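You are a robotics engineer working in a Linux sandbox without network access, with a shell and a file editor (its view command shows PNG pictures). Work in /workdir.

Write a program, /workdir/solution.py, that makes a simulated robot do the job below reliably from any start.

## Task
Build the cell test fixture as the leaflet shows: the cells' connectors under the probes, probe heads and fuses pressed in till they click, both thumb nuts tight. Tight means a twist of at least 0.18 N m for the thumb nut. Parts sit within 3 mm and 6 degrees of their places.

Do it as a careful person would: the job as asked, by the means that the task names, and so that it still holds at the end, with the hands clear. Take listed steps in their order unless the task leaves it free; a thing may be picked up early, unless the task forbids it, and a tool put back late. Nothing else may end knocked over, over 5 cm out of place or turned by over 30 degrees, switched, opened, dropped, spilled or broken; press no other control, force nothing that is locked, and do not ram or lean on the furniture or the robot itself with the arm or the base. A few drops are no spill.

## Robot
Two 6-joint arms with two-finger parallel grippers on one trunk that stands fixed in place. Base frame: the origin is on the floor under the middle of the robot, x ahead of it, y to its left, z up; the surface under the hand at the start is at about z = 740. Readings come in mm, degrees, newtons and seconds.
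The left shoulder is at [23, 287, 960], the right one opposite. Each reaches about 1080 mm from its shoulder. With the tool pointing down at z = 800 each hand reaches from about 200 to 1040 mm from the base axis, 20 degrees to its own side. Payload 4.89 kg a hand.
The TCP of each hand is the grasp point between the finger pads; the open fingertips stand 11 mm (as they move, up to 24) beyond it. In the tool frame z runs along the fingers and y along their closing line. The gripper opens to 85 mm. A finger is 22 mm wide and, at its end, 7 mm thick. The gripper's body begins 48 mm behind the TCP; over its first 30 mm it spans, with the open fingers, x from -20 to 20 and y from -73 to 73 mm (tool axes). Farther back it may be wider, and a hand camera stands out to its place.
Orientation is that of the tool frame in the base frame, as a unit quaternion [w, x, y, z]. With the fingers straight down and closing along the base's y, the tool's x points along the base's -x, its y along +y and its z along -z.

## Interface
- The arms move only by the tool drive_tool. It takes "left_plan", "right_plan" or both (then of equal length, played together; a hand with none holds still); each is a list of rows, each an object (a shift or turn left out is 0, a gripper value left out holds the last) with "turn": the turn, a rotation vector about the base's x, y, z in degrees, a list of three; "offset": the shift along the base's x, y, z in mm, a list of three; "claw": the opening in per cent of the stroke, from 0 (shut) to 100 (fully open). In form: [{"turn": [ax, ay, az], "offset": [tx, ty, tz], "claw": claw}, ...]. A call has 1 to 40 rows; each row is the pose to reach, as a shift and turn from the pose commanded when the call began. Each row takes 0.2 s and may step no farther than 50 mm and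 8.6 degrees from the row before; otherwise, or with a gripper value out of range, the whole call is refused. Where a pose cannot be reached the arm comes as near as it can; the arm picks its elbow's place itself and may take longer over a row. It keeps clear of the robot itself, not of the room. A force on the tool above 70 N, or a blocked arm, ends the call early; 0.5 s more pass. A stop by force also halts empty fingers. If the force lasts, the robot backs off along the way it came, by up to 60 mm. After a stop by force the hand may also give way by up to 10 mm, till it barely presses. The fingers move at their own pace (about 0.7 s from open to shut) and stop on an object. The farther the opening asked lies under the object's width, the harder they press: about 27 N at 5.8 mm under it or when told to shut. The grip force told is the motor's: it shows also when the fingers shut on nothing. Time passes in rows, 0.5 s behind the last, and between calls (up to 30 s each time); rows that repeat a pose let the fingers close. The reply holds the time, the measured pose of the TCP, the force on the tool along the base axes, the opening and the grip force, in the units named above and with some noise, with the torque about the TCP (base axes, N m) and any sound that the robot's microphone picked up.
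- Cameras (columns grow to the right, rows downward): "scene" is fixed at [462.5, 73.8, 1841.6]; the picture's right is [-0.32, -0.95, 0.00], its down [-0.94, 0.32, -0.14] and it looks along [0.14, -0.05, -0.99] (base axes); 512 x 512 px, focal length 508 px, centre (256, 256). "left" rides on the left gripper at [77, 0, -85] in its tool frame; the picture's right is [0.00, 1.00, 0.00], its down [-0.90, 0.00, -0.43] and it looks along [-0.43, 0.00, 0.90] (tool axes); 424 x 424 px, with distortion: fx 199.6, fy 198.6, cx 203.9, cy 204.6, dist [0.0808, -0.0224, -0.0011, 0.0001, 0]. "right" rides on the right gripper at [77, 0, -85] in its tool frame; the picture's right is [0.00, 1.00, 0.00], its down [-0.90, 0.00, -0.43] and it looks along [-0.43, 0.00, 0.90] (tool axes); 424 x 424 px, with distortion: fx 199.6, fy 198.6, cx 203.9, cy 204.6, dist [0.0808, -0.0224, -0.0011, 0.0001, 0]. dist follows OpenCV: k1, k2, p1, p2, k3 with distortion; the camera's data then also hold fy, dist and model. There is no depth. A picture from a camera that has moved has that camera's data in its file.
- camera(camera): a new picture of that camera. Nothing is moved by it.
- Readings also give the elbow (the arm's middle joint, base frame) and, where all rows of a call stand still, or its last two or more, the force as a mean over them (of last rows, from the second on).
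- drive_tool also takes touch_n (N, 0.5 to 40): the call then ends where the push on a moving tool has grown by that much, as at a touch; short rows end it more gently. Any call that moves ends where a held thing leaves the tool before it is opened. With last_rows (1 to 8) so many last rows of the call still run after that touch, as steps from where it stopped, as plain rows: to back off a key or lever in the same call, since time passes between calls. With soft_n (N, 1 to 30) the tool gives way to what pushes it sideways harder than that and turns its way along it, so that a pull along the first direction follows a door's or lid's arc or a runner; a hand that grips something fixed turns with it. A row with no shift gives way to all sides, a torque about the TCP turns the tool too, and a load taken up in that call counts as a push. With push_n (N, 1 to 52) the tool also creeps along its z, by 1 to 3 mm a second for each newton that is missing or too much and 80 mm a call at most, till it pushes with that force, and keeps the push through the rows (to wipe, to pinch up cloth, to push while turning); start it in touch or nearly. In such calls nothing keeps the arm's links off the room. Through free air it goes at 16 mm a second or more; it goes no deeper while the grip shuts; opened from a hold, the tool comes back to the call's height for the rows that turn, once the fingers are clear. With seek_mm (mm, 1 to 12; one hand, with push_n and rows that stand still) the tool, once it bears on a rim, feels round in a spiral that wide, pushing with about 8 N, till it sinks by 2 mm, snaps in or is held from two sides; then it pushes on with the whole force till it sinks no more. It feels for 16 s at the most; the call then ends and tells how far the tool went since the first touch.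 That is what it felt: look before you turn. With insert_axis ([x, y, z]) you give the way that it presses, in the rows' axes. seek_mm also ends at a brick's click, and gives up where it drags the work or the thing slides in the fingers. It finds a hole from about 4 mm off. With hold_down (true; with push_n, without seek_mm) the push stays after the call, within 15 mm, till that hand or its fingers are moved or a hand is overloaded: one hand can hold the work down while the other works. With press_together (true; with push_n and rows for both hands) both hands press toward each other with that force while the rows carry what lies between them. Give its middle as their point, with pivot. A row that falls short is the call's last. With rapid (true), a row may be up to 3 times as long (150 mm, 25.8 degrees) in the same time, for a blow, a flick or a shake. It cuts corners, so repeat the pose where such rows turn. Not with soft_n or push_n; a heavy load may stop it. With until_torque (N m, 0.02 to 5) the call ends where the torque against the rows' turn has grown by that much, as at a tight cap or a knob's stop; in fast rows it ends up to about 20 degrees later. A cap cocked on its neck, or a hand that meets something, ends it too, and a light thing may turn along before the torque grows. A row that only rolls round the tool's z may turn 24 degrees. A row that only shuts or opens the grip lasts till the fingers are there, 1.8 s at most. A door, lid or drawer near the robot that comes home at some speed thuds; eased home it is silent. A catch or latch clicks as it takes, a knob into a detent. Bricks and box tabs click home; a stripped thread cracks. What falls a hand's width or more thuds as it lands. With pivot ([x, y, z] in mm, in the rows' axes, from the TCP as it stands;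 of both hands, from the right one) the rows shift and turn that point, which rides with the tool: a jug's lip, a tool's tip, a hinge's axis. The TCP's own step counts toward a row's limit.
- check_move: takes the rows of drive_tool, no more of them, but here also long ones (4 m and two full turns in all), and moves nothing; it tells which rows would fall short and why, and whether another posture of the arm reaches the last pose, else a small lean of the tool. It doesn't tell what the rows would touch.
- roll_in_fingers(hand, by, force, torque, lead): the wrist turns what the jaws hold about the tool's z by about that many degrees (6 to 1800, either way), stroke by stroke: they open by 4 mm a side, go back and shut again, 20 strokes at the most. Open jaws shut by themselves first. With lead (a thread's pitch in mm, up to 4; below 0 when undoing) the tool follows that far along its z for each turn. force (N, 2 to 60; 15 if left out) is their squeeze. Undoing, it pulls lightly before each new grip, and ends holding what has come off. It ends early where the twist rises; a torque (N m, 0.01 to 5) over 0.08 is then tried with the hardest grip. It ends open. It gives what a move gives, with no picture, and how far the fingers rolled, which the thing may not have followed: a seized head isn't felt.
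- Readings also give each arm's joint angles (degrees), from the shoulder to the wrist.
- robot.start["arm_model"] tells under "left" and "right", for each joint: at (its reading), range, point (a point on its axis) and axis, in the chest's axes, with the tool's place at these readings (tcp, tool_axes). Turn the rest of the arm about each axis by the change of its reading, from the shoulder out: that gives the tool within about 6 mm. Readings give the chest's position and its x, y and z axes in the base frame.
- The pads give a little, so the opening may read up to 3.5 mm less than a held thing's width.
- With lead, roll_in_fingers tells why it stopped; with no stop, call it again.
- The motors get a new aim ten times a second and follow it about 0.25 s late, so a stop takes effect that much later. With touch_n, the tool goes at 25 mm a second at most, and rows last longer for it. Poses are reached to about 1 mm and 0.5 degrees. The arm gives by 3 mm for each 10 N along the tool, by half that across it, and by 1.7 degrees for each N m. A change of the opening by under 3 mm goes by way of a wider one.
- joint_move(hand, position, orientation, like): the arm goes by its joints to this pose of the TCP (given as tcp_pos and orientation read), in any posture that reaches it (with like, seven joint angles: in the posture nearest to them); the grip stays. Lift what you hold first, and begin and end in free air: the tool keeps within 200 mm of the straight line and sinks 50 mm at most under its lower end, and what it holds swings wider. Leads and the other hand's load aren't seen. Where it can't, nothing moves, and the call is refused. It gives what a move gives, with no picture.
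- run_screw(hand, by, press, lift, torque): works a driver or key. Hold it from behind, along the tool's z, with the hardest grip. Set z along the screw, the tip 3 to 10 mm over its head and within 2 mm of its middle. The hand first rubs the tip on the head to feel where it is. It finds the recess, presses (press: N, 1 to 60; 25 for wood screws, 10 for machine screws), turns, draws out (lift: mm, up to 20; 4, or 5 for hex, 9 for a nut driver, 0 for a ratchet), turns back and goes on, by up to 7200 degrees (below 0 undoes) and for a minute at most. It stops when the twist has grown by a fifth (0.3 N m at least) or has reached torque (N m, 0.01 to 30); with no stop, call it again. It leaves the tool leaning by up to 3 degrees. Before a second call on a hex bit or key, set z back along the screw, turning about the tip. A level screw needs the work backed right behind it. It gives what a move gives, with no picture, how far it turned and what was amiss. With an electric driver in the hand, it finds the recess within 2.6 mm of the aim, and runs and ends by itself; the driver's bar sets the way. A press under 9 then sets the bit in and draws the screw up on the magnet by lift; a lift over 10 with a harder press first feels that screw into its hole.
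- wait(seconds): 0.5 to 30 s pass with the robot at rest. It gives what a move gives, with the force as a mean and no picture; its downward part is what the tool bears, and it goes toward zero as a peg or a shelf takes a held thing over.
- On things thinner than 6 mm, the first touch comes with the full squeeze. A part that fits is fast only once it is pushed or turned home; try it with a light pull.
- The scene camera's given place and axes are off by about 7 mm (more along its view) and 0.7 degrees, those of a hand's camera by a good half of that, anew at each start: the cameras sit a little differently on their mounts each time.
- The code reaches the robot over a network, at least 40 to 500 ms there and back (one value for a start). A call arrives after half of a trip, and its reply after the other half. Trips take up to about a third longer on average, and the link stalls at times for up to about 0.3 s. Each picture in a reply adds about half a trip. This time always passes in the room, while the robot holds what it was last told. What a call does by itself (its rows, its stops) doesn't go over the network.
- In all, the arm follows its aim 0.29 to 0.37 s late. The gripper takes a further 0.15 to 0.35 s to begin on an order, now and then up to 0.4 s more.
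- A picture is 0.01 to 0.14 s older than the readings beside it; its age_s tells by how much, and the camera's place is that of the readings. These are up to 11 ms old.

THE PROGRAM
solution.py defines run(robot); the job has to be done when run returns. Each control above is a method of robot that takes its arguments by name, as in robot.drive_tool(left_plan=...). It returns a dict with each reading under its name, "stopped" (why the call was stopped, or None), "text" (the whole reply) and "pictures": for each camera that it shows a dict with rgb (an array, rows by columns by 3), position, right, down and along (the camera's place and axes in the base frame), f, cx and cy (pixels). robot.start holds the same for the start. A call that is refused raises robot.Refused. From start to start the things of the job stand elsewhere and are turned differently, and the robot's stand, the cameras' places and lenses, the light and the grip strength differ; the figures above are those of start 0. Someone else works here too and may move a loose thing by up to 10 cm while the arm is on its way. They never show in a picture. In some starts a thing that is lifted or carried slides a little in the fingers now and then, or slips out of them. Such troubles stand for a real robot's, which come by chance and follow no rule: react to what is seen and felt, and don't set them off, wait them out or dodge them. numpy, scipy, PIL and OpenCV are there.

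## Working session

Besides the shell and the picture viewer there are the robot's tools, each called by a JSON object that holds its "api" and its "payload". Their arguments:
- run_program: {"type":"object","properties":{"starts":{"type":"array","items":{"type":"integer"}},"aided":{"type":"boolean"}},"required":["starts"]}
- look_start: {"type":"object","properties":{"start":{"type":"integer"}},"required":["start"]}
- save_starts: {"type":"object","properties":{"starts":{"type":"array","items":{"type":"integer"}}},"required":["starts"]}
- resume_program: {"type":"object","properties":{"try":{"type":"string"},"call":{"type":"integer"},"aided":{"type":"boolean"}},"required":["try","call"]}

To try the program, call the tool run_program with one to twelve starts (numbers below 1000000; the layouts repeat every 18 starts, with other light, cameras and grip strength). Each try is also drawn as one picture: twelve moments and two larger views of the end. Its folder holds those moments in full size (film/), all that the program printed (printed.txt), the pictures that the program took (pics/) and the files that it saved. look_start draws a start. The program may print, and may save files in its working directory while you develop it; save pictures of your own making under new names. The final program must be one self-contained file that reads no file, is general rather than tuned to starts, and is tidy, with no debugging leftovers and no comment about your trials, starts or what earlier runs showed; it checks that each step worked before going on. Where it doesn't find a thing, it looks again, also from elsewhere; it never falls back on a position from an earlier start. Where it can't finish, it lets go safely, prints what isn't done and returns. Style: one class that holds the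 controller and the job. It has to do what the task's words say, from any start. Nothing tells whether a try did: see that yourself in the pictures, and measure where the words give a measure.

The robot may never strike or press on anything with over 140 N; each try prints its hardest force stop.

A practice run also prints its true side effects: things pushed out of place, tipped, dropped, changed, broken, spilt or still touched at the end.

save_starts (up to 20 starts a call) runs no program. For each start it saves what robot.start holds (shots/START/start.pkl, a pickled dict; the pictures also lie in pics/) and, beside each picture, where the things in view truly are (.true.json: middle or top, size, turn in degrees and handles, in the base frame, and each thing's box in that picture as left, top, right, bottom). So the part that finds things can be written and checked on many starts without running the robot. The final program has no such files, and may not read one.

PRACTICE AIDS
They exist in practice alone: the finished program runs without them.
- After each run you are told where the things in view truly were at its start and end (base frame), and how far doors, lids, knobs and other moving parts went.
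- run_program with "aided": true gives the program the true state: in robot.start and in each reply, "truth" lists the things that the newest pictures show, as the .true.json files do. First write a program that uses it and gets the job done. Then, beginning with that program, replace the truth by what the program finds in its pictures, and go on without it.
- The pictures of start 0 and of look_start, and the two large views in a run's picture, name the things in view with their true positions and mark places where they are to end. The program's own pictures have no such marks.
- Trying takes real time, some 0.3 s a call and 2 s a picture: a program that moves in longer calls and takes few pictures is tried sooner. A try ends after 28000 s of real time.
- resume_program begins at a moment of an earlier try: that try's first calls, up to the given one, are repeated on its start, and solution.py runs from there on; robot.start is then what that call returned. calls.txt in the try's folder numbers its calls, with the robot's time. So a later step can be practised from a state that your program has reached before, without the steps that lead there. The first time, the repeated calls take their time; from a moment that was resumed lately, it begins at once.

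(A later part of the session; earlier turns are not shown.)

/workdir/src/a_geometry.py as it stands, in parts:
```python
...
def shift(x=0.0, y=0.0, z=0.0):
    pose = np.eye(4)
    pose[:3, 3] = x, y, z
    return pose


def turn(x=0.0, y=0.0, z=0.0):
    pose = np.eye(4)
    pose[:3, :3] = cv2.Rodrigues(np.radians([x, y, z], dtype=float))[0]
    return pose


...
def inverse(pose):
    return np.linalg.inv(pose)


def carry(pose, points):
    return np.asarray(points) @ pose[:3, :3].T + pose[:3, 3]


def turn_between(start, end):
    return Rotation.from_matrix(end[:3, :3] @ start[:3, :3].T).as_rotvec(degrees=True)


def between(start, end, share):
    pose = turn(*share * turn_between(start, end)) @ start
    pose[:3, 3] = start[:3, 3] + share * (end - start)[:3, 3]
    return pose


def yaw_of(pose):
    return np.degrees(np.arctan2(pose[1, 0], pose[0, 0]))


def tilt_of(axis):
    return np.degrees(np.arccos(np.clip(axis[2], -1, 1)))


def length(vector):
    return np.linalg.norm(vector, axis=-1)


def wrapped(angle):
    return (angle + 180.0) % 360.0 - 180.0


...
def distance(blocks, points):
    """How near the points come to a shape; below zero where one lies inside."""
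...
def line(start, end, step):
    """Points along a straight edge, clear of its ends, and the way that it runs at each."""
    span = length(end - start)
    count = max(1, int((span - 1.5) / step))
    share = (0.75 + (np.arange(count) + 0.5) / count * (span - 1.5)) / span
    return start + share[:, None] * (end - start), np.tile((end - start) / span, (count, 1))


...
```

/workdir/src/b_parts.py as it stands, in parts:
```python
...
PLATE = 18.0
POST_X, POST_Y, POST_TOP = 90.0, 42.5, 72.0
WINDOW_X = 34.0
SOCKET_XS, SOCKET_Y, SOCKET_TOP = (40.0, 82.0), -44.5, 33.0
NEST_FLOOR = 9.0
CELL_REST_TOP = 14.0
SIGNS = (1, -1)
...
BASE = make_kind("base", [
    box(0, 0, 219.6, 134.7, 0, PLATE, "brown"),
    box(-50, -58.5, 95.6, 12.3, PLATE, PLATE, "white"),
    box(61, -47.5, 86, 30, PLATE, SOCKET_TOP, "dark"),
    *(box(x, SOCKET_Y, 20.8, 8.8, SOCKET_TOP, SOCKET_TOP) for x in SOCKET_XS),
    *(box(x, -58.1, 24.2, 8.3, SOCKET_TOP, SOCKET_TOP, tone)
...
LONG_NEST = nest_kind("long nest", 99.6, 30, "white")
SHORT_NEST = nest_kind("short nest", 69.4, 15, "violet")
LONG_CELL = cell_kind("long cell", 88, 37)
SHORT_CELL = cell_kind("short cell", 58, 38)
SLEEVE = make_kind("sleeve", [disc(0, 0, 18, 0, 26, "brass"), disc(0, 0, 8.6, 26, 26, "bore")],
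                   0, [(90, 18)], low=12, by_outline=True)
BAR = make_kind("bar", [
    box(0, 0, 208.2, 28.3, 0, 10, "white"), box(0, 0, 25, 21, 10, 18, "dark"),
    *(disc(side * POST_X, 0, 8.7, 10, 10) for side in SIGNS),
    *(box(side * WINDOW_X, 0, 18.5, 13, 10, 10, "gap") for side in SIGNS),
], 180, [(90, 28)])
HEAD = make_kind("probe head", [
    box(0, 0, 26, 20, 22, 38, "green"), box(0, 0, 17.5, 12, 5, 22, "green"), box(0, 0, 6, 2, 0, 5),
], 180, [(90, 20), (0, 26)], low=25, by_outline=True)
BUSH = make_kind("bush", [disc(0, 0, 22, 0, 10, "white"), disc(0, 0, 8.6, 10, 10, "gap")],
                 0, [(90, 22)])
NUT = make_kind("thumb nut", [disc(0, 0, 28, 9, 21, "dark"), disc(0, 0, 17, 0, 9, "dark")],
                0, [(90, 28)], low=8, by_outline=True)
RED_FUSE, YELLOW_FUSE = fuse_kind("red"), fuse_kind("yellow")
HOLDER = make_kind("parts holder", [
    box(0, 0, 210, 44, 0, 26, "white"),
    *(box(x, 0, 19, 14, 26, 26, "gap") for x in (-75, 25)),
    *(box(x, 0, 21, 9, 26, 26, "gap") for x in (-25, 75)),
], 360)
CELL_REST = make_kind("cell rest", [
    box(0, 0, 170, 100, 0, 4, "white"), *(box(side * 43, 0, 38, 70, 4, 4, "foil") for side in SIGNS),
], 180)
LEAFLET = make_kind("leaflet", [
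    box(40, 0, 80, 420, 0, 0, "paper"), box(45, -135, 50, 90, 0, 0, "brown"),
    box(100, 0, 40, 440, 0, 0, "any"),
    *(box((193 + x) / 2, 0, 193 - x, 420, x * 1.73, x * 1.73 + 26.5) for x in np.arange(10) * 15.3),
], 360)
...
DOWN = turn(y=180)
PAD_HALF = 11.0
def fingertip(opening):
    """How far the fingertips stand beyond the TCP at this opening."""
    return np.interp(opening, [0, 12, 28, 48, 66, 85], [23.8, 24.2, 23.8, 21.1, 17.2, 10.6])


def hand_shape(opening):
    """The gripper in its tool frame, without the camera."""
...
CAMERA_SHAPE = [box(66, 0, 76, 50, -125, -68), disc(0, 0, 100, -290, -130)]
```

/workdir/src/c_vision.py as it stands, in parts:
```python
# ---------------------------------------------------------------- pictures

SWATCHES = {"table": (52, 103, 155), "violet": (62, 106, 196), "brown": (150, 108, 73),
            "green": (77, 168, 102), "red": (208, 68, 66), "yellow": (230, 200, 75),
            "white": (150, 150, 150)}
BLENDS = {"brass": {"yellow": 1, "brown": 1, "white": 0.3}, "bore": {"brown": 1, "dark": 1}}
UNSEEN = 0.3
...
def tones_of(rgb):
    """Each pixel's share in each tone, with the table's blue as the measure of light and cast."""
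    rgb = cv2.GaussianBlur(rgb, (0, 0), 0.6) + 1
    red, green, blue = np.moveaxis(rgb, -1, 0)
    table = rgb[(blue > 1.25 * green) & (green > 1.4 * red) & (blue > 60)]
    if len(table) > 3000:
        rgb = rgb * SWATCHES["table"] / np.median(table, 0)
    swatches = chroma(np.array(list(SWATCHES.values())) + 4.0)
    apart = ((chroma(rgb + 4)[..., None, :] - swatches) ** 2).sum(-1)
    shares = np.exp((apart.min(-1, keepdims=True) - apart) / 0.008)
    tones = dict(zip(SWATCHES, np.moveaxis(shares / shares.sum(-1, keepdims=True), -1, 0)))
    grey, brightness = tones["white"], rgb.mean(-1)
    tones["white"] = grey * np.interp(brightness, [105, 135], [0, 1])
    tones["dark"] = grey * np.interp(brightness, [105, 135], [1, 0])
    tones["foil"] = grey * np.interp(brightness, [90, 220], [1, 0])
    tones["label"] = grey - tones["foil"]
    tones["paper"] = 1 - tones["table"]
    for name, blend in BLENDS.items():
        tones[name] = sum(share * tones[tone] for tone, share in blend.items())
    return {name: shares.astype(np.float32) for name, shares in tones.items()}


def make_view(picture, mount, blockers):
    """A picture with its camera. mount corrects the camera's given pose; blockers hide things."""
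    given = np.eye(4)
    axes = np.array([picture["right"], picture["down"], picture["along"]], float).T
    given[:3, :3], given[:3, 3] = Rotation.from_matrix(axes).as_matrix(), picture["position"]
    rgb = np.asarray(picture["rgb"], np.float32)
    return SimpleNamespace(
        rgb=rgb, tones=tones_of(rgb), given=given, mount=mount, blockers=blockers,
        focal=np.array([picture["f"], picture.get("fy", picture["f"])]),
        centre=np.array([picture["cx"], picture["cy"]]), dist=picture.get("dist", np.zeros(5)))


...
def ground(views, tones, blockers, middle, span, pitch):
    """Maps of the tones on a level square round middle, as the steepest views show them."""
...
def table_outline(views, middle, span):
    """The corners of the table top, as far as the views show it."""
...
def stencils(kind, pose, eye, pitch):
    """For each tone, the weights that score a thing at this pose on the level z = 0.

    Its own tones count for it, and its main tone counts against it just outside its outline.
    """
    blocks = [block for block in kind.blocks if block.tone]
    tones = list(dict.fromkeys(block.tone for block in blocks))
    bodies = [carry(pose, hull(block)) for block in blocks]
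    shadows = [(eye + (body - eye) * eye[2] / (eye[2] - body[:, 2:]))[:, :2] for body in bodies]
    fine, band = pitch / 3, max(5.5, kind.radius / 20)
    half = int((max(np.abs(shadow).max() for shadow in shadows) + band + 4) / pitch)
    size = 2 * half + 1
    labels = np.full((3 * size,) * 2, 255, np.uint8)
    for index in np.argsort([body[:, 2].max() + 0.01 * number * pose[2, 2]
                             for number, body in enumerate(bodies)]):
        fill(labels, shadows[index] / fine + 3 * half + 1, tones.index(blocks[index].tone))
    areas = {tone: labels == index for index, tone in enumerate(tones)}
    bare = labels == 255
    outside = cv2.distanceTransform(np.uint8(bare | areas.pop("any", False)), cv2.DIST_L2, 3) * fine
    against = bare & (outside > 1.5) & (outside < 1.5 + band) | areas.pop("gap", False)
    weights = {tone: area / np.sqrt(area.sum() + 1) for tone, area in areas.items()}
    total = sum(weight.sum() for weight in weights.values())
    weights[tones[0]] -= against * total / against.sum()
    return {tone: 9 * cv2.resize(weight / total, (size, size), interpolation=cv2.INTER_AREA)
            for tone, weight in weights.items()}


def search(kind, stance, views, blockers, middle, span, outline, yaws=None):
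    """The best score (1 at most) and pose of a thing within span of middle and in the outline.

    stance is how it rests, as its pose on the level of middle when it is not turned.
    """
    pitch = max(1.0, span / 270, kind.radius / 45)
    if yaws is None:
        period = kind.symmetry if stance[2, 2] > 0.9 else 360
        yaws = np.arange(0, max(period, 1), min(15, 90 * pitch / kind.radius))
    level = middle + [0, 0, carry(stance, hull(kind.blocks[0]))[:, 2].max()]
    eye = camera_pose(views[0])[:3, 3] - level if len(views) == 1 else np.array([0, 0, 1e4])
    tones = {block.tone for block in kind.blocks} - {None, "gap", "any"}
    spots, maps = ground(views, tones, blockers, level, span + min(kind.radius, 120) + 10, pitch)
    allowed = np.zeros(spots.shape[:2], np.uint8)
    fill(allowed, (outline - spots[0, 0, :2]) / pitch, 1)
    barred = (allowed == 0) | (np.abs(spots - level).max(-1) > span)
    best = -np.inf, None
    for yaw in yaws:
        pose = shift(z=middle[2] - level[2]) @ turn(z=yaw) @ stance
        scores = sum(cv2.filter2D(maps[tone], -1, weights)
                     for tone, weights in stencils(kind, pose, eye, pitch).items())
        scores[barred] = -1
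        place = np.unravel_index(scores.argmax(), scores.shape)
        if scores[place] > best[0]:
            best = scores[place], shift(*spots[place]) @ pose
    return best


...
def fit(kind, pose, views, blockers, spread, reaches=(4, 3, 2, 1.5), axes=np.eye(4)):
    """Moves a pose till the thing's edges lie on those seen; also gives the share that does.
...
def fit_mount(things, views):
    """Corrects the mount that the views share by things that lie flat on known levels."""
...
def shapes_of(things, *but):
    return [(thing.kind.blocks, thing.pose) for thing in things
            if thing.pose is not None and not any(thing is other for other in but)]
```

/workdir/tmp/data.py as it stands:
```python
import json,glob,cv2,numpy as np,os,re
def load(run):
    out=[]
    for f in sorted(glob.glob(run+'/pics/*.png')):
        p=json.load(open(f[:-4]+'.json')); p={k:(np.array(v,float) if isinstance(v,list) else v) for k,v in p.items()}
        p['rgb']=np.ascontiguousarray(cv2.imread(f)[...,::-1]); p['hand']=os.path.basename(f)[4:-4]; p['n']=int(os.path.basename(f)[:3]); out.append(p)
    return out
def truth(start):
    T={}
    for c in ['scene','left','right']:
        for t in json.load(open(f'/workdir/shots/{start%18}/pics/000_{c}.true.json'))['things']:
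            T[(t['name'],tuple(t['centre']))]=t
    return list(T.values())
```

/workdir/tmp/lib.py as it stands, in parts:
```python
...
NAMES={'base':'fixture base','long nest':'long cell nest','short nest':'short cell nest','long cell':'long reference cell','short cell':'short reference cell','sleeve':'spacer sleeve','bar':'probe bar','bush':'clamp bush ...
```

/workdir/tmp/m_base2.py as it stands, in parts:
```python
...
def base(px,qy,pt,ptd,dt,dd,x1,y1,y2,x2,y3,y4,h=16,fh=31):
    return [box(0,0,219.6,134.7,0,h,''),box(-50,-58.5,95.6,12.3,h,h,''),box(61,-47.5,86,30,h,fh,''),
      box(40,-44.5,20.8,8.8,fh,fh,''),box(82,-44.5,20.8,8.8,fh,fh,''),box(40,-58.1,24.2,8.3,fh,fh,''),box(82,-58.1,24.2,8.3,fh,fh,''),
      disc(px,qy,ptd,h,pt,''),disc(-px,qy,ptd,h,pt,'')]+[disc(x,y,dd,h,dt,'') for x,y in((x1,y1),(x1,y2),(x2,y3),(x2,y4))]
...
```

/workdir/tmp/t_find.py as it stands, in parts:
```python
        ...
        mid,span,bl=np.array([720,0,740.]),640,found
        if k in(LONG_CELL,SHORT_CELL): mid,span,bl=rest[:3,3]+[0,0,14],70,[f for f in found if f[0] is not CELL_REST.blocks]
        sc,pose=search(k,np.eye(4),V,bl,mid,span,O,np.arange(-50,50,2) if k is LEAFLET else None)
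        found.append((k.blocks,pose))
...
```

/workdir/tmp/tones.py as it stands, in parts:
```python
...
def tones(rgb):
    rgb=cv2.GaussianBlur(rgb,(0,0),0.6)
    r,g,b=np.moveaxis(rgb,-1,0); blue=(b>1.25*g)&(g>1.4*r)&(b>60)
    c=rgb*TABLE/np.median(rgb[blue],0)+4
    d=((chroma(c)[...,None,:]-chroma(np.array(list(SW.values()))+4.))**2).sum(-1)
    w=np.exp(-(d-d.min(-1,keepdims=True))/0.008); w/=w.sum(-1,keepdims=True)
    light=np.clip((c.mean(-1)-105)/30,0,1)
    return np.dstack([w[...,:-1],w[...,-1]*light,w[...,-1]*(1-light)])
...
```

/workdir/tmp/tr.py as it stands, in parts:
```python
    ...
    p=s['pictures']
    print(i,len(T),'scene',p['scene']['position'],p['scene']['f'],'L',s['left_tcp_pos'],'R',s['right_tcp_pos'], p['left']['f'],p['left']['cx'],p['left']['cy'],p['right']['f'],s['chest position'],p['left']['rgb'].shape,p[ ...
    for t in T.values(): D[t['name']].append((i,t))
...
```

View /workdir/tmp/a.png

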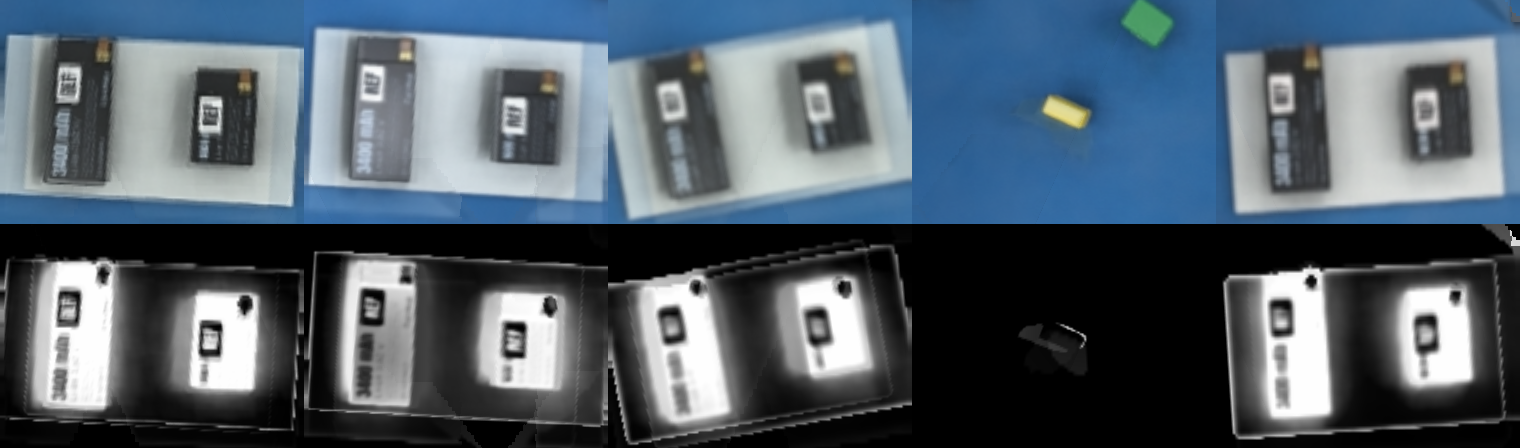

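```bash
cd /workdir && python3 - <<'E'
s=open('src/c_vision.py').read()
a=s.index('SWATCHES ='); b=s.index('BLENDS')
s=s[:a]+'''SWATCHES = {"table": (52, 103, 155), "violet": (62, 106, 196), "brown": (150, 108, 73),
            "green": (77, 168, 102), "red": (208, 68, 66), "gold": (230, 200, 75),
            "straw": (250, 232, 130), "white": (150, 150, 150)}
'''+s[b:]
s=s.replace('''BLENDS = {"brass": {"yellow": 1, "brown": 1, "white": 0.3}, "bore": {"brown": 1, "dark": 1}}''','''BLENDS = {"yellow": {"gold": 1, "straw": 1}, "brass": {"yellow": 1, "brown": 1, "white": 0.3},
          "bore": {"brown": 1, "dark": 1}}''')
s=s.replace("against * total / against.sum()","against * weights[tones[0]].sum() / against.sum()")
s=s.replace("pitch = max(1.0, span / 270, kind.radius / 45)","pitch = max(1.0, span / 270, np.sqrt(kind.radius * span) / 55)")
s=s.replace("    grey, brightness = tones[\"white\"], rgb.mean(-1)","    grey, brightness = tones[\"white\"], rgb.mean(-1)")
open('src/c_vision.py','w').write(s)
s=open('src/b_parts.py').read()
s=s.replace('''    box(0, 0, 170, 100, 0, 4, "white"), *(box(side * 43, 0, 38, 70, 4, 4, "foil") for side in SIGNS),
], 180)''','''    box(0, 0, 170, 100, 0, 4, "label"),
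    box(0, 0, 1, 1, 4, 4),
], 360)'''.replace('''    box(0, 0, 1, 1, 4, 4),
''','''    box(CELL_REST_X, 0, 37, 88, 4, 4, "foil"), box(-CELL_REST_X, 0, 38, 58, 4, 4, "foil"),
''').replace('"label"','"white"'))
s=s.replace("CELL_REST_TOP = 14.0","CELL_REST_X, CELL_REST_TOP = 43.0, 14.0")
s=s.replace("low=15, ","low=13.5, ").replace("low=25, ","low=23.5, ").replace("low=12, ","").replace("low=8, ","")
open('src/b_parts.py','w').write(s)
s=open('tmp/t_find.py').read()
s=s.replace("rest[:3,3]+[0,0,14],70","carry(rest,[43 if k is LONG_CELL else -43,0,14]),25").replace("np.arange(-50,50,2)","None")
open('tmp/t_find.py','w').write(s)
E
cat > src/d_arms.py <<'E'
# ---------------------------------------------------------------- the arms

SIDES = {"left": 1, "right": -1}
ARM_REACH, WRIST_ASIDE, WRIST_LINK, TOOL_LENGTH, JOINT_RADIUS = 805.0, 134.0, 100.0, 242.0, 62.0


def arm_at(shoulder, side, pose):
    """How the arm stands for a tool pose: its heading, its spare reach and its wrist's joints."""
    centre = pose[:3, 3] - TOOL_LENGTH * pose[:3, 2]
    out = centre - shoulder
    aside = np.arcsin(min(1.0, WRIST_ASIDE / length(out[:2])))
    heading = np.arctan2(out[1], out[0]) + side * aside
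    across = np.array([-np.sin(heading), np.cos(heading), 0])
    link = np.cross(pose[:3, 2], across)
    first = centre - WRIST_LINK * link / length(link)
    forearm = first + side * WRIST_ASIDE * across
    return SimpleNamespace(heading=np.degrees(heading), joints=np.array([centre, first, forearm]),
                           spare=ARM_REACH - length(forearm - shoulder))


def coordinates(pose, heading):
    """A tool pose as place, lean and spin, the spin within half a turn of the arm's heading."""
    lean = np.cross([0, 0, -1], pose[:3, 2])
    lean *= tilt_of(-pose[:3, 2]) / max(length(lean), 1e-9)
    spin = yaw_of(turn(*-lean) @ pose @ DOWN)
    return np.r_[pose[:3, 3], lean[:2], heading + wrapped(spin - heading)]


def tool_pose(values):
    return shift(*values[:3]) @ turn(*values[3:5]) @ turn(z=values[5]) @ DOWN


def alike(kind, pose):
    """The poses that differ from this one only by the thing's symmetry."""
    return [pose @ turn(z=yaw) for yaw in range(0, 360, kind.symmetry or 30)]


def grasp_on(kind, direction, width, angle, poses):
    """The tool's pose in a part's frame, as deep as the floor under each of its poses allows.

    The fingers close along direction, and lean by angle about that line.
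    """
    block = kind.blocks[0]
    middle = np.array([0, 0, block.top - min(8, (block.top - block.foot) / 2)])
    axes = turn(z=direction - 90) @ turn(y=angle) @ DOWN
    ups = [pose[2, :3] for pose in poses]
    aside = np.clip(12 * np.mean(ups, 0) @ axes[:3, 0], -6, 6)
    depth = 6.0
    for up in ups:
        floor = kind.low if up[2] > 0.9 else (kind.body @ up).min() + 1.5
        slope = up @ axes[:3, 0]
        room = up @ middle + aside * slope - PAD_HALF * abs(slope) - floor
        depth = min(depth, room / max(-up @ axes[:3, 2], 0.1))
    return shift(*middle) @ axes @ shift(aside, 0, depth - fingertip(width))
E
cat > src/e_job.py <<'E'
# ---------------------------------------------------------------- the job

# Each step: the kind of part, its seat on the base, and how far above the seat it first meets it.
STEPS = [
    (LONG_NEST, shift(-45, 9.5, PLATE), 7), (SHORT_NEST, shift(22.6, 24.5, PLATE), 7),
    (LONG_CELL, shift(-45, 9.5, PLATE + NEST_FLOOR) @ turn(z=90), 5),
    (SHORT_CELL, shift(22.6, 24.5, PLATE + NEST_FLOOR) @ turn(z=90), 5),
    *((SLEEVE, shift(side * POST_X, POST_Y, PLATE), 54) for side in SIGNS),
    (BAR, shift(0, POST_Y, PLATE + 26), 28),
    *((HEAD, shift(side * WINDOW_X, POST_Y, PLATE + 14), 22) for side in SIGNS),
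    *((BUSH, shift(side * POST_X, POST_Y, PLATE + 36), 18) for side in SIGNS),
    *((NUT, shift(side * POST_X, POST_Y, PLATE + 46), 8) for side in SIGNS),
    *((kind, shift(x, SOCKET_Y, SOCKET_TOP - 12), 12)
      for kind, x in zip((RED_FUSE, YELLOW_FUSE), SOCKET_XS)),
]
POCKET_XS = {HEAD.name: (-75, 25), RED_FUSE.name: (-25, 75), YELLOW_FUSE.name: (-25, 75)}
BENCH_MIDDLE, BENCH_SPAN = (720.0, 0.0), 640
NEAR_VIEWS = [(560, 430, 0), (560, 130, 0)]
FAR_VIEWS = [(820, 80, -90), (800, 400, 90), (740, 330, 0)]
FOUND = 0.3
STROKE = 85.0


class FixtureBuilder:
    """Drives the two arms, keeps track of the things on the table and builds the fixture."""

    def __init__(self, robot):
        self.robot = robot
        self.reading = robot.start
        chest = np.array(robot.start["chest position"])
        self.shoulders = {hand: chest + robot.start["arm_model"][hand]["point"][0] for hand in SIDES}
        self.aims = {hand: self.tool(hand) for hand in SIDES}
        self.mounts = {hand: np.zeros(6) for hand in SIDES}
        self.levels = dict.fromkeys(SIDES, 740.0)
        self.hand = "left"
        self.held = None
        self.views = []
        self.outline = None
        self.base, self.leaflet, self.holder, self.rest = (
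            SimpleNamespace(kind=kind, pose=None) for kind in (BASE, LEAFLET, HOLDER, CELL_REST))
        self.parts = [SimpleNamespace(kind=kind, pose=None, seat=seat, entry=entry, fitted=False)
                      for kind, seat, entry in STEPS]
        self.things = [self.base, self.leaflet, self.holder, self.rest, *self.parts]

    # ------------------------------------------------------------ readings and plain moves

    def tool(self, hand=None):
        hand = hand or self.hand
        pose = shift(*self.reading[f"{hand}_tcp_pos"])
        w, x, y, z = self.reading[f"{hand}_orientation"]
        pose[:3, :3] = Rotation.from_quat([x, y, z, w]).as_matrix()
        return pose

    def opening(self):
        return self.reading[f"{self.hand}_width"]

    def level(self):
        return self.levels[self.hand]

    def aim(self):
        """The best guess of the commanded pose: every move lands with a little scatter."""
        aim, tool = self.aims[self.hand], self.tool()
        return between(aim, tool, 0.5) if length((aim - tool)[:3, 3]) < 4 else tool

    def drive(self, rows, **options):
        self.reading = self.robot.drive_tool(**{f"{self.hand}_plan": rows}, **options)
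        return self.reading["stopped"]

    def arm(self, pose, hand=None):
        hand = hand or self.hand
        return arm_at(self.shoulders[hand], SIDES[hand], pose)

    def sweep(self, start, goal):
        """The poses of a straight move that keeps the wrist within its range."""
        one, two = (coordinates(pose, self.arm(pose).heading) for pose in (start, goal))
        step = two - one
        count = int(max(length(step[:3]) / 40, (length(step[3:5]) + abs(step[5])) / 7.5)) + 1
        return [tool_pose(one + step * (index + 1) / count) for index in range(count)]

    def move(self, goal, **options):
        """Goes straight to a pose. Gives the reason if it was stopped."""
        start = self.aim()
        poses = self.sweep(start, goal)
        for first in range(0, len(poses), 22):
            leg = poses[first:first + 22]
            stopped = self.drive([{"offset": (pose - start)[:3, 3].tolist(),
                                   "turn": turn_between(start, pose).tolist()}
                                  for pose in leg + leg[-1:]], **options)
            start = self.aims[self.hand] = self.tool() if stopped else leg[-1]
            if stopped:
                return stopped
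        return None

    def go(self, goal):
        stopped = self.move(goal)
        if stopped or length((self.tool() - goal)[:3, 3]) > 15:
            raise RuntimeError(f"a move fell short ({stopped})")

    def settle(self, goal, points, tolerance):
        """Repeats small moves till these points of the tool frame are where the goal has them."""
        for attempt in range(12):
            error = np.abs(carry(self.tool(), points) - carry(goal, points))
            limit = tolerance * (1 + attempt / 8)
            if length(error[:, :2]).max() < limit[0] and error[:, 2].max() < limit[1]:
                return None
            stopped = self.move(shift(z=limit[1] * 0.5 * (-1) ** attempt) @ goal, touch_n=6)
            if stopped:
                return stopped
        return None

    def grip(self, opening):
        self.drive([{"claw": float(np.clip(100 * opening / STROKE, 0, 100))}] * 2)

    def push(self, force, rows, **options):
        """Creeps straight down till the hand pushes with this force. Gives how far it went."""
        height = self.tool()[2, 3]
        self.drive([{"offset": [0, 0, 0]}] * rows, push_n=force, insert_axis=[0, 0, -1], **options)
        self.aims[self.hand] = self.tool()
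        return height - self.tool()[2, 3]

    # ------------------------------------------------------------ moves among the things

    def obstacles(self, *but):
        but += (self.held.part,) if self.held else ()
        return np.concatenate([np.zeros((0, 3))] + [
            carry(thing.pose, thing.kind.body) for thing in self.things
            if thing.pose is not None and not any(thing is other for other in but)])

    def clearance(self, pose, opening, points, hand=None):
        """How near the hand, its wrist and what it holds come to these points."""
        joints = self.arm(pose, hand).joints
        near = carry(inverse(pose), points)
        gaps = [distance(hand_shape(opening), near[length(near) < 170]),
                distance(CAMERA_SHAPE, near[near[:, 2] < -20]),
                joints[:, 2].min() - self.level() - JOINT_RADIUS,
                *(length(points - joint).min(initial=np.inf) - JOINT_RADIUS for joint in joints)]
        if self.held:
            near = carry(inverse(self.held.pose), near[length(near) < 170])
            gaps.append(distance(self.held.part.kind.blocks, near))
        return min(gaps)

    def reachable(self, pose):
        """The pose, drawn toward the shoulder as far as it is out of reach."""
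        for _ in range(40):
            if self.arm(pose).spare > -6:
                break
            inward = (self.shoulders[self.hand] - pose[:3, 3])[:2]
            pose = shift(*5 * inward / length(inward)) @ pose
        return pose

    def above(self, pose, opening=None):
        """The lowest pose over this one at which the hand and its load are well clear."""
        opening = self.opening() if opening is None else opening
        points = self.obstacles()
        lowest = carry(pose, [0, 0, fingertip(opening)])[2]
        if self.held:
            lowest = min(lowest, carry(pose @ self.held.pose, self.held.part.kind.body)[:, 2].min())
        for rise in max(0.0, self.level() + 55 - lowest) + np.arange(0, 200, 8):
            raised = self.reachable(shift(z=rise) @ pose)
            if self.clearance(raised, opening, points) > 16:
                return raised
        raise RuntimeError("no room for the hand")

    def rise(self):
        goal = self.above(self.tool())
        if length((goal - self.tool())[:3, 3]) > 5:
            self.go(goal)

    def travel(self, goal):
        """Goes from free air to free air, over or round what stands between."""
        start, points = self.tool(), self.obstacles()
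        floor = max(start[2, 3], goal[2, 3])
        for back, rise in product((0, 100, 200), (0, 25, 50, 80, 130)):
            ends = [self.reachable(shift(-back, 0, floor + rise - pose[2, 3]) @ pose)
                    for pose in (start, goal)]
            corners = [start, *ends, goal]
            if back + rise == 0 and abs(start[2, 3] - goal[2, 3]) < 25:
                corners = [start, goal]
            legs = [self.sweep(*pair) for pair in zip(corners, corners[1:])]
            if all(self.clearance(pose, self.opening(), points) > 12 for leg in legs for pose in leg[:-1]):
                for corner, following in zip(corners[1:], corners[2:] + [None]):
                    if following is None or min(length((corner - other)[:3, 3])
                                                for other in (self.tool(), following)) > 8:
                        self.go(corner)
                return
        raise RuntimeError("no free way for the hand")

    def park(self):
        self.rise()
        self.travel(shift(430, 480 * SIDES[self.hand], self.level() + 280) @ DOWN)

    def use(self, hand):
        if hand != self.hand:
            self.park()
            self.hand = hand

    # ------------------------------------------------------------ looking

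    def look(self):
        picture = self.robot.camera(camera=self.hand)["pictures"][self.hand]
        blockers = [(hand_shape(self.opening()), self.tool())]
        if self.held:
            blockers.append((self.held.part.kind.blocks, self.tool() @ self.held.pose))
        return make_view(picture, self.mounts[self.hand], blockers)

    def blockers(self, thing):
        """The shapes that may hide a thing, or be taken for it."""
        but = [thing, self.held.part] if self.held else [thing]
        if thing.kind in (LONG_CELL, SHORT_CELL):
            but.append(self.rest)
        return shapes_of(self.things, *but)

    def scan(self, spots):
        """Takes pictures of the table from above with both hands."""
        for hand in sorted(SIDES, key=lambda name: name != self.hand):
            self.use(hand)
            self.grip(STROKE)
            for x, y, yaw in spots:
                pose = shift(x, y * SIDES[hand], self.level() + 220) @ turn(z=yaw * SIDES[hand]) @ DOWN
                if self.clearance(pose, STROKE, self.obstacles()) > 30:
                    self.travel(self.reachable(pose))
                    self.views.append(self.look())
            spots = spots[::-1]

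    def spot(self, thing):
        """Looks for a thing all over the table in the pictures of the scans."""
        middle, span = np.array([*BENCH_MIDDLE, self.level()]), BENCH_SPAN
        if thing.kind in (LONG_CELL, SHORT_CELL):
            along = CELL_REST_X if thing.kind is LONG_CELL else -CELL_REST_X
            middle, span = carry(self.rest.pose, [along, 0, CELL_REST_TOP]), 25
        score, pose = search(thing.kind, np.eye(4), self.views, self.blockers(thing), middle, span,
                             self.outline)
        thing.pose = pose if score > FOUND else None

    def survey(self):
        self.hand = "right"
        self.park()
        self.hand = "left"
        middle = np.array([*BENCH_MIDDLE, self.level()])
        for spots in (NEAR_VIEWS, FAR_VIEWS):
            self.scan(spots)
            self.outline = table_outline(self.views, middle, BENCH_SPAN + 60)
            self.spot(self.leaflet)
        large = [self.base, self.holder, self.rest]
        large += [part for part in self.parts if part.kind.radius > 25]
        for thing in large:
            self.spot(thing)
        for hand in sorted(SIDES, key=lambda name: name != self.hand):
            self.use(hand)
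            self.calibrate()
        for kind in (HEAD, RED_FUSE, YELLOW_FUSE, SLEEVE, NUT, BUSH):
            for part in self.parts:
                if part.kind is kind:
                    self.spot(part)

    def free_spot(self, near, room, *but):
        """The place closest to near that has bare table all round it."""
        middle = np.array([*near[:2], self.level()])
        spots, maps = ground(self.views, ["table"], [], middle, 350, 5)
        free = np.uint8(maps["table"] > 0.8)
        for x, y, _ in (self.obstacles(*but) - spots[0, 0]) / 5:
            cv2.circle(free, (round(x), round(y)), 1, 0, -1)
        gaps = 5 * cv2.distanceTransform(np.pad(free, 1), cv2.DIST_L2, 5)[1:-1, 1:-1]
        cost = length(spots - middle) + 20 * np.maximum(room - gaps, 0)
        return spots[np.unravel_index(cost.argmin(), cost.shape)]

    def calibrate(self):
        """Feels the table's height, and measures how the hand's camera sits on its mount."""
        shoulder = self.shoulders[self.hand]
        sample = min((thing for thing in (self.base, self.holder) if thing.pose is not None),
                     key=lambda thing: length(thing.pose[:3, 3] - shoulder))
        place = sample.pose[:3, 3]
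        self.grip(0)
        self.travel(shift(*self.free_spot(place + 0.1 * (shoulder - place), 60)) @ shift(z=130) @ DOWN)
        self.go(shift(z=-75) @ self.tool())
        self.push(4, 40)
        if self.push(4, 6) > 1:
            raise RuntimeError("the table is not where it should be")
        self.levels[self.hand] = self.tool()[2, 3] - fingertip(0)
        self.go(shift(z=110) @ self.tool())
        self.grip(STROKE)
        views = []
        heading = self.arm(shift(*place) @ DOWN).heading
        for spin, height in ((-135, 130), (-45, 170), (45, 130), (135, 170)):
            pose = shift(*place[:2], self.level() + height) @ turn(z=heading + spin) @ DOWN
            self.travel(self.above(pose))
            views.append(self.look())
        near = [thing for thing in (self.base, self.holder, *self.parts) if thing.pose is not None
                and not thing.kind.by_outline and length(thing.pose[:3, 3] - place) < 220]
        for thing in near:
            thing.pose[2, 3] = self.level()
        fit_mount(near, views)
        self.views += views

    def find_near(self, thing, views, spans):
        """Finds a thing that stands upright round where it was. Tells whether it is there."""
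        for span in spans:
            score, pose = search(thing.kind, np.eye(4), views, self.blockers(thing),
                                 thing.pose[:3, 3], span, self.outline)
            if score > FOUND:
                pose, support = fit(thing.kind, pose, views, self.blockers(thing),
                                    [4, 4, 1.5, 0, 0, 8 if thing.kind.symmetry else 0])
                if support > 0.5:
                    self.update(thing, pose)
                    return True
        return False

    def update(self, thing, pose):
        if thing is self.base:
            for part in self.parts:
                if part.fitted:
                    part.pose = pose @ inverse(thing.pose) @ part.pose
        thing.pose = pose

    # ------------------------------------------------------------ choosing a grasp

    def strain(self, hand, pose, opening, points, rise):
        """What speaks against working at this tool pose; infinite where it cannot be done."""
        arm = self.arm(pose, hand)
        spare = min(arm.spare, self.arm(shift(z=rise) @ pose, hand).spare)
        spin = abs(coordinates(pose, arm.heading)[5] - arm.heading)
        tilt = tilt_of(-pose[:3, 2])
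        if spare < 0 or spin > 168 - 0.4 * tilt or tilt > 61 or abs(pose[2, 1]) > 0.25:
            return np.inf
        gap = self.clearance(shift(z=3) @ pose, opening, points, hand)
        if gap < 2:
            return np.inf
        return tilt + 60 / gap + (spin / 60) ** 2 + max(0, 30 - spare) / 4

    def choose_move(self, part, targets, angles, entry):
        """The easiest way for one hand to take a part to one of the targets, or None."""
        points, moves = self.obstacles(part), []
        for hand, (direction, width), flip, angle in product(SIDES, part.kind.grips, (0, 180), angles):
            grasp = grasp_on(part.kind, direction + flip, width, angle, [part.pose, targets[0]])
            ends = [min(((self.strain(hand, pose @ grasp, width + extra, points, rise), index)
                         for index, pose in enumerate(poses)))
                    for poses, extra, rise in ((alike(part.kind, part.pose), 14, 50),
                                               (targets, 8, entry + 10))]
            cost = ends[0][0] + ends[1][0] + 5 * (width != part.kind.grips[0][1])
            moves.append(SimpleNamespace(
                cost=cost + 2 * (hand != self.hand), hand=hand, grasp=grasp, width=width,
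                source=alike(part.kind, part.pose)[ends[0][1]], target=targets[ends[1][1]],
                entry=entry))
        best = min(moves, key=lambda move: move.cost)
        return best if best.cost < np.inf else None

    def plan(self, part):
        """The next move for a part: to its seat if one hand can do that, else to a place between."""
        leans = (0,) if part.kind is NUT else (0, -10, 10, -20, 20)
        move = self.choose_move(part, alike(part.kind, self.base.pose @ part.seat), leans, part.entry)
        anchor = self.base
        if move is None:
            if part.kind.name in POCKET_XS:
                anchor, depth = self.holder, part.kind.blocks[0].foot
                places = [anchor.pose @ shift(x, 0, HOLDER.height - depth)
                          for x in POCKET_XS[part.kind.name]]
                targets = alike(part.kind, min(places, key=lambda pose: abs(pose[1, 3])))
            else:
                anchor, depth = None, 0
                place = self.free_spot(np.array([560, 0]), part.kind.radius + 50, part)
                targets = [shift(*place) @ turn(z=yaw) for yaw in range(0, 360, 30)]
            move = self.choose_move(part, targets, range(-40, 41, 10), depth)
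        if move is None:
            raise RuntimeError("no hand can take it")
        move.part, move.anchor = part, anchor
        if anchor:
            move.target = inverse(anchor.pose) @ move.target
        return move

    # ------------------------------------------------------------ taking and putting

    def two_looks(self, hover):
        """Pictures from beside a pose and from the pose itself, where the hand then stays."""
        points, views = self.obstacles(), []
        for offset in ((-70, 0), (0, 70), (0, -70), (60, 0)):
            aside = shift(z=30) @ hover @ shift(*offset)
            if self.arm(aside).spare > 0 and self.clearance(aside, self.opening(), points) > 16:
                self.travel(aside)
                views.append(self.look())
                break
        self.travel(hover)
        return views + [self.look()]

    def take(self, move):
        part, kind = move.part, move.part.kind
        self.use(move.hand)
        self.grip(STROKE)
        views = self.two_looks(self.above(move.source @ move.grasp))
        if not self.find_near(part, views, (20, 130)):
            raise RuntimeError("it is not where it was")
        source = min(alike(kind, part.pose), key=lambda pose: length(turn_between(pose, move.source)))
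        if not kind.symmetry:
            source = shift(*(part.pose - move.source)[:3, 3]) @ move.source
        if length((source - move.source)[:3, 3]) > 12:
            return False
        goal = source @ move.grasp
        self.grip(move.width + 14)
        self.go(shift(z=kind.height - kind.low + 8) @ goal)
        self.move(shift(z=2) @ goal, touch_n=6)
        self.settle(goal, np.array([[0, 0, 20]]), np.array([0.9, 0.7]))
        if self.tool()[2, 3] > goal[2, 3] + 3:
            raise RuntimeError("something is in the fingers' way")
        self.grip(0)
        if not -4.5 < self.opening() - move.width < 2.5:
            raise RuntimeError("the fingers did not close on it")
        pose = inverse(move.grasp)
        pose[[0, 2], 3] = (inverse(self.tool()) @ source)[[0, 2], 3]
        self.held = SimpleNamespace(part=part, pose=pose, width=self.opening())
        self.rise()
        return True

    def check_hold(self, view):
        """Measures how the part now sits between the fingers."""
        held, tool = self.held, self.tool()
        if self.opening() < held.width - 4:
            raise RuntimeError("it slipped out")
        own = SimpleNamespace(**{**vars(view), "blockers": view.blockers[:1]})
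        axes = tool.copy()
        pose, support = fit(held.part.kind, tool @ held.pose, [own], [],
                            [1.5, 0.5, 0.5, 0, 2, 0.7 if held.part.kind.symmetry else 0], axes=axes)
        if support > 0.5:
            held.pose = inverse(tool) @ pose

    def put(self, move):
        part, anchor, held = move.part, move.anchor, self.held
        self.check_hold(self.look())

        def goal():
            return (anchor.pose @ move.target if anchor else move.target) @ inverse(held.pose)

        self.travel(self.above(goal()))
        views = [self.look()]
        self.check_hold(views[-1])
        if anchor:
            if not self.find_near(anchor, views, (20, 130)):
                raise RuntimeError(f"the {anchor.kind.name} is not where it was")
        self.go(shift(z=move.entry + 8) @ goal())
        views.append(self.look())
        self.check_hold(views[-1])
        if anchor:
            self.update(anchor, fit(anchor.kind, anchor.pose, views[-1:], self.blockers(anchor),
                                    [1, 1, 0.5, 0, 0, 0.5], (2, 1.5))[0])
        self.settle(shift(z=move.entry + 4) @ goal(), carry(held.pose, part.kind.body),
                    np.array([0.5, 2.0]))
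        self.push(5, int(move.entry / 1.2) + 12 if move.entry < 30 else 40)
        self.push(8, 10)
        if anchor is self.base and part.kind in (HEAD, RED_FUSE, YELLOW_FUSE):
            for force in (15, 25, 35):
                self.push(force, 8)
                if "click" in self.reading["text"]:
                    break
        if anchor is self.base and part.kind is NUT:
            for _ in range(4):
                self.reading = self.robot.roll_in_fingers(hand=self.hand, by=1800, torque=0.26, lead=1.25)
                if "twist" in self.reading["text"]:
                    break
            self.aims[self.hand] = self.tool()
        part.pose = goal() @ held.pose
        part.fitted = anchor is self.base
        self.grip(move.width + 8)
        self.held = None
        self.go(shift(z=part.kind.height + 5) @ self.tool())
        self.rise()

    def install(self, part):
        for _ in range(4):
            move = self.plan(part)
            if self.take(move):
                self.put(move)
            if part.fitted:
                return
        raise RuntimeError("it would not go in")

    def build(self):
        self.survey()
        for part in self.parts:
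            self.install(part)
        self.park()


def run(robot):
    FixtureBuilder(robot).build()
E
cat > build.py <<'E'
import sys,glob
src='\n\n'.join(open(f).read() for f in sorted(glob.glob('/workdir/src/*.py')))
for extra in sys.argv[1:]: src+='\n\n'+open(f'/workdir/tmp/{extra}.py').read()
open('/workdir/solution.py','w').write(src)
E
cat > tmp/t_plan.py <<'E'
from lib import *
for s in map(int,sys.argv[1:]):
    st=pickle.load(open(f'shots/{s}/start.pkl','rb')); b=FixtureBuilder(SimpleNamespace(start=st)); T=truth(s); t0=time.time()
    for th in b.things:
        c=[t for t in T if t['name']==NAMES.get(th.kind.name,th.kind.name)]
        if c: T.remove(c[0]); th.pose=shift(*c[0]['centre'][:2],c[0]['foot_top_z'][0])@turn(z=c[0]['yaw'])
    out=[]
    for p in b.parts:
        if p.pose is None: out.append('?'); continue
        m=b.choose_move(p,alike(p.kind,b.base.pose@p.seat),(0,) if p.kind is NUT else (0,-10,10,-20,20,-30,30),p.entry)
        o=f"{m.hand[0]}{tilt_of(-m.grasp[:3,2]):.0f}/{m.cost:.0f}" if m else 'X'
        if m is None:
            p.pose=shift(500,0,740); m=b.choose_move(p,alike(p.kind,b.base.pose@p.seat),(0,) if p.kind is NUT else (0,-10,10,-20,20,-30,30),p.entry); o+='' if m else '!!'
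        out.append(p.kind.name[:2]+p.kind.name.split()[-1][:2]+':'+o); p.pose=b.base.pose@p.seat
    print(s,f'{time.time()-t0:.0f}s',' '.join(out))
E
export OMP_NUM_THREADS=1 OPENBLAS_NUM_THREADS=1; (python3 tmp/t_plan.py 0 1 2 3 4 5 6 7 8 9 10 11 12 13 14 15 16 17 > tmp/o1 2>&1 & python3 tmp/t_find.py 19 23 24 25 26 > tmp/o2 2>&1; wait); cat tmp/o1 tmp/o2
```

```text
0 14s lone:l0/12 shne:l0/12 loce:l0/18 shce:l0/18 slsl:l0/10 slsl:l0/13 baba:l0/5 prhe:l0/13 prhe:l0/14 bubu:r20/64 bubu:r10/36 thnu:l0/5 thnu:X refu:l0/9 yefu:r0/17
1 19s lone:X shne:l0/11 loce:X shce:X slsl:r0/20 slsl:l0/11 baba:l0/10 prhe:r0/17 prhe:r0/16 bubu:l0/15 bubu:r0/15 thnu:X thnu:r0/7 refu:r20/56 yefu:r0/17
2 18s lone:l0/13 shne:l10/39 loce:X shce:X slsl:l0/11 slsl:l0/12 baba:l0/9 prhe:l0/21 prhe:r0/19 bubu:l0/13 bubu:r0/16 thnu:X thnu:r0/6 refu:l0/15 yefu:l0/13
3 14s lone:l0/13 shne:l0/13 loce:l0/17 shce:l0/16 slsl:r0/13 slsl:l0/14 baba:l0/11 prhe:l0/14 prhe:l0/15 bubu:l0/15 bubu:r10/35 thnu:r0/7 thnu:l0/4 refu:r0/13 yefu:l0/12
4 13s lone:l0/12 shne:l0/11 loce:l0/17 shce:l0/15 slsl:l0/11 slsl:l0/11 baba:l0/10 prhe:l0/15 prhe:l0/15 bubu:r0/18 bubu:l0/17 thnu:l0/6 thnu:X refu:r0/15 yefu:r0/13
5 13s lone:l0/11 shne:l0/13 loce:l0/27 shce:X slsl:r30/73 slsl:l0/12 baba:X prhe:l0/16 prhe:l10/42 bubu:l0/14 bubu:r0/15 thnu:l0/5 thnu:l0/7 refu:l0/12 yefu:l10/45
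6 19s lone:l0/13 shne:l0/13 loce:l0/23 shce:l0/22 slsl:l0/10 slsl:r0/13 baba:l0/9 prhe:l0/15 prhe:l0/15 bubu:r0/17 bubu:r0/16 thnu:r0/7 thnu:l0/5 refu:r0/12 yefu:l0/13
7 21s lone:l0/13 shne:l0/13 loce:l0/18 shce:l0/16 slsl:l0/12 slsl:l0/12 baba:l0/7 prhe:r0/16 prhe:r0/15 bubu:l0/13 bubu:r0/16 thnu:r0/7 thnu:l0/6 refu:l0/22 yefu:r0/12
8 16s lone:l0/14 shne:l0/13 loce:l0/18 shce:l0/16 slsl:r0/11 slsl:l0/13 baba:l0/11 prhe:r0/16 prhe:l0/14 bubu:r0/16 bubu:r10/39 thnu:l0/4 thnu:r0/7 refu:r0/12 yefu:r0/13
9 15s lone:l0/13 shne:l0/13 loce:l0/18 shce:l0/18 slsl:l0/10 slsl:l10/32 baba:l0/6 prhe:r0/17 prhe:r0/15 bubu:l0/13 bubu:l10/38 thnu:l0/5 thnu:X refu:r10/34 yefu:l0/9
10 13s lone:l0/12 shne:l0/12 loce:l0/18 shce:l0/16 slsl:l0/9 slsl:l10/33 baba:l10/35 prhe:r20/63 prhe:X bubu:r10/36 bubu:l10/33 thnu:l0/5 thnu:l0/5 refu:l0/14 yefu:r0/13
11 16s lone:l0/11 shne:l0/12 loce:l0/17 shce:l0/15 slsl:r0/12 slsl:r0/12 baba:l0/8 prhe:l0/13 prhe:r0/18 bubu:r0/18 bubu:r0/15 thnu:l0/5 thnu:l0/5 refu:r0/14 yefu:r0/13
12 18s lone:l0/13 shne:l0/13 loce:l0/16 shce:l0/16 slsl:l0/10 slsl:l0/13 baba:l0/11 prhe:l0/14 prhe:l0/23 bubu:l0/14 bubu:r10/42 thnu:l0/6 thnu:l0/5 refu:r0/13 yefu:r0/13
13 18s lone:l0/10 shne:l0/12 loce:l0/17 shce:l0/16 slsl:l0/14 slsl:l0/11 baba:l0/8 prhe:l0/22 prhe:r10/39 bubu:l0/14 bubu:r10/49 thnu:r0/7 thnu:X refu:l0/13 yefu:r0/12
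14 13s lone:l0/12 shne:l0/13 loce:l0/17 shce:l0/16 slsl:r0/14 slsl:l0/13 baba:l30/75 prhe:r0/22 prhe:X bubu:r0/17 bubu:l10/36 thnu:r0/7 thnu:l0/6 refu:r0/12 yefu:r20/64
15 16s lone:l0/11 shne:l0/13 loce:l0/17 shce:l0/15 slsl:r0/12 slsl:l0/12 baba:l0/11 prhe:l0/15 prhe:r0/17 bubu:r0/16 bubu:r0/15 thnu:l0/5 thnu:l0/6 refu:l0/13 yefu:r0/13
16 15s lone:l0/11 shne:l0/13 loce:l0/17 shce:l0/16 slsl:r0/12 slsl:l0/15 baba:l10/33 prhe:l0/15 prhe:r0/20 bubu:l0/13 bubu:l0/13 thnu:r0/10 thnu:X refu:r0/12 yefu:r10/34
17 18s lone:l0/13 shne:l0/10 loce:l0/17 shce:l0/16 slsl:l0/10 slsl:l0/12 baba:l0/10 prhe:l0/16 prhe:r0/17 bubu:r0/15 bubu:l0/13 thnu:l0/5 thnu:l0/5 refu:r0/14 yefu:r0/13
19 16s ba 0.78 2/0; le 0.65 (988,89,0); paho 0.62 (756,-188,-92); cere 0.79 (887,391,96); loce 0.59 3/2; shce 0.55 4/1; ba 0.64 2/-1; lone 0.57 3/-11; shne 0.46 3/-2; prhe 0.76 2/71; prhe 0.71 4/6; refu 0.62 1/-25; yefu 0.80 4/-1; sl 0.43 4; sl 0.39 4; thnu 0.84 5; thnu 0.47 5; bu 0.78 4; bu 0.77 6
23 17s ba 0.77 9/-1; le 0.60 (1027,206,0); paho 0.59 (746,-88,-88); cere 0.80 (951,413,88); loce 0.55 5/1; shce 0.57 4/1; ba 0.64 7/-1; lone 0.82 6/-3; shne 0.50 8/3; prhe 0.62 4/-90; prhe 0.55 2/11; refu 0.41 3/-0; yefu 0.82 8/-4; sl 0.48 4; sl 0.36 6; thnu 0.81 7; thnu 0.65 7; bu 0.72 6; bu 0.51 8
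24 17s ba 0.70 4/-1; le 0.65 (903,-82,0); paho 0.66 (646,-283,-88); cere 0.80 (823,254,88); loce 0.50 4/3; shce 0.56 4/3; ba 0.69 0/-1; lone 0.84 3/2; shne 0.50 3/0; prhe 0.86 1/1; prhe 0.82 2/1; refu 0.67 4/1; yefu 0.82 3/5; sl 0.50 1; sl 0.49 3; thnu 0.79 3; thnu 0.76 4; bu 0.79 2; bu 0.78 4
25 11s ba 0.78 3/0; le 0.64 (848,12,5); paho 0.74 (599,-236,-88); cere 0.75 (750,304,88); loce 0.38 4/-3; shce 0.49 5/1; ba 0.67 1/2; lone 0.86 6/2; shne 0.55 5/-2; prhe 0.86 1/-2; prhe 0.80 3/3; refu 0.56 3/11; yefu 0.65 1/8; sl 0.48 0; sl 0.46 5; thnu 0.72 1; thnu 0.69 2; bu 0.81 1; bu 0.71 3
26 13s ba 0.73 3/1; le 0.63 (918,-4,2); paho 0.71 (656,-288,-92); cere 0.79 (827,281,100); loce 0.50 3/-1; shce 0.56 1/3; ba 0.67 3/1; lone 0.81 1/1; shne 0.47 1/-2; prhe 0.85 6/-7; prhe 0.76 4/-5; refu 0.71 7/1; yefu 0.76 7/-4; sl 0.52 7; sl 0.44 5; thnu 0.81 7; thnu 0.79 7; bu 0.81 7; bu 0.39 16
```

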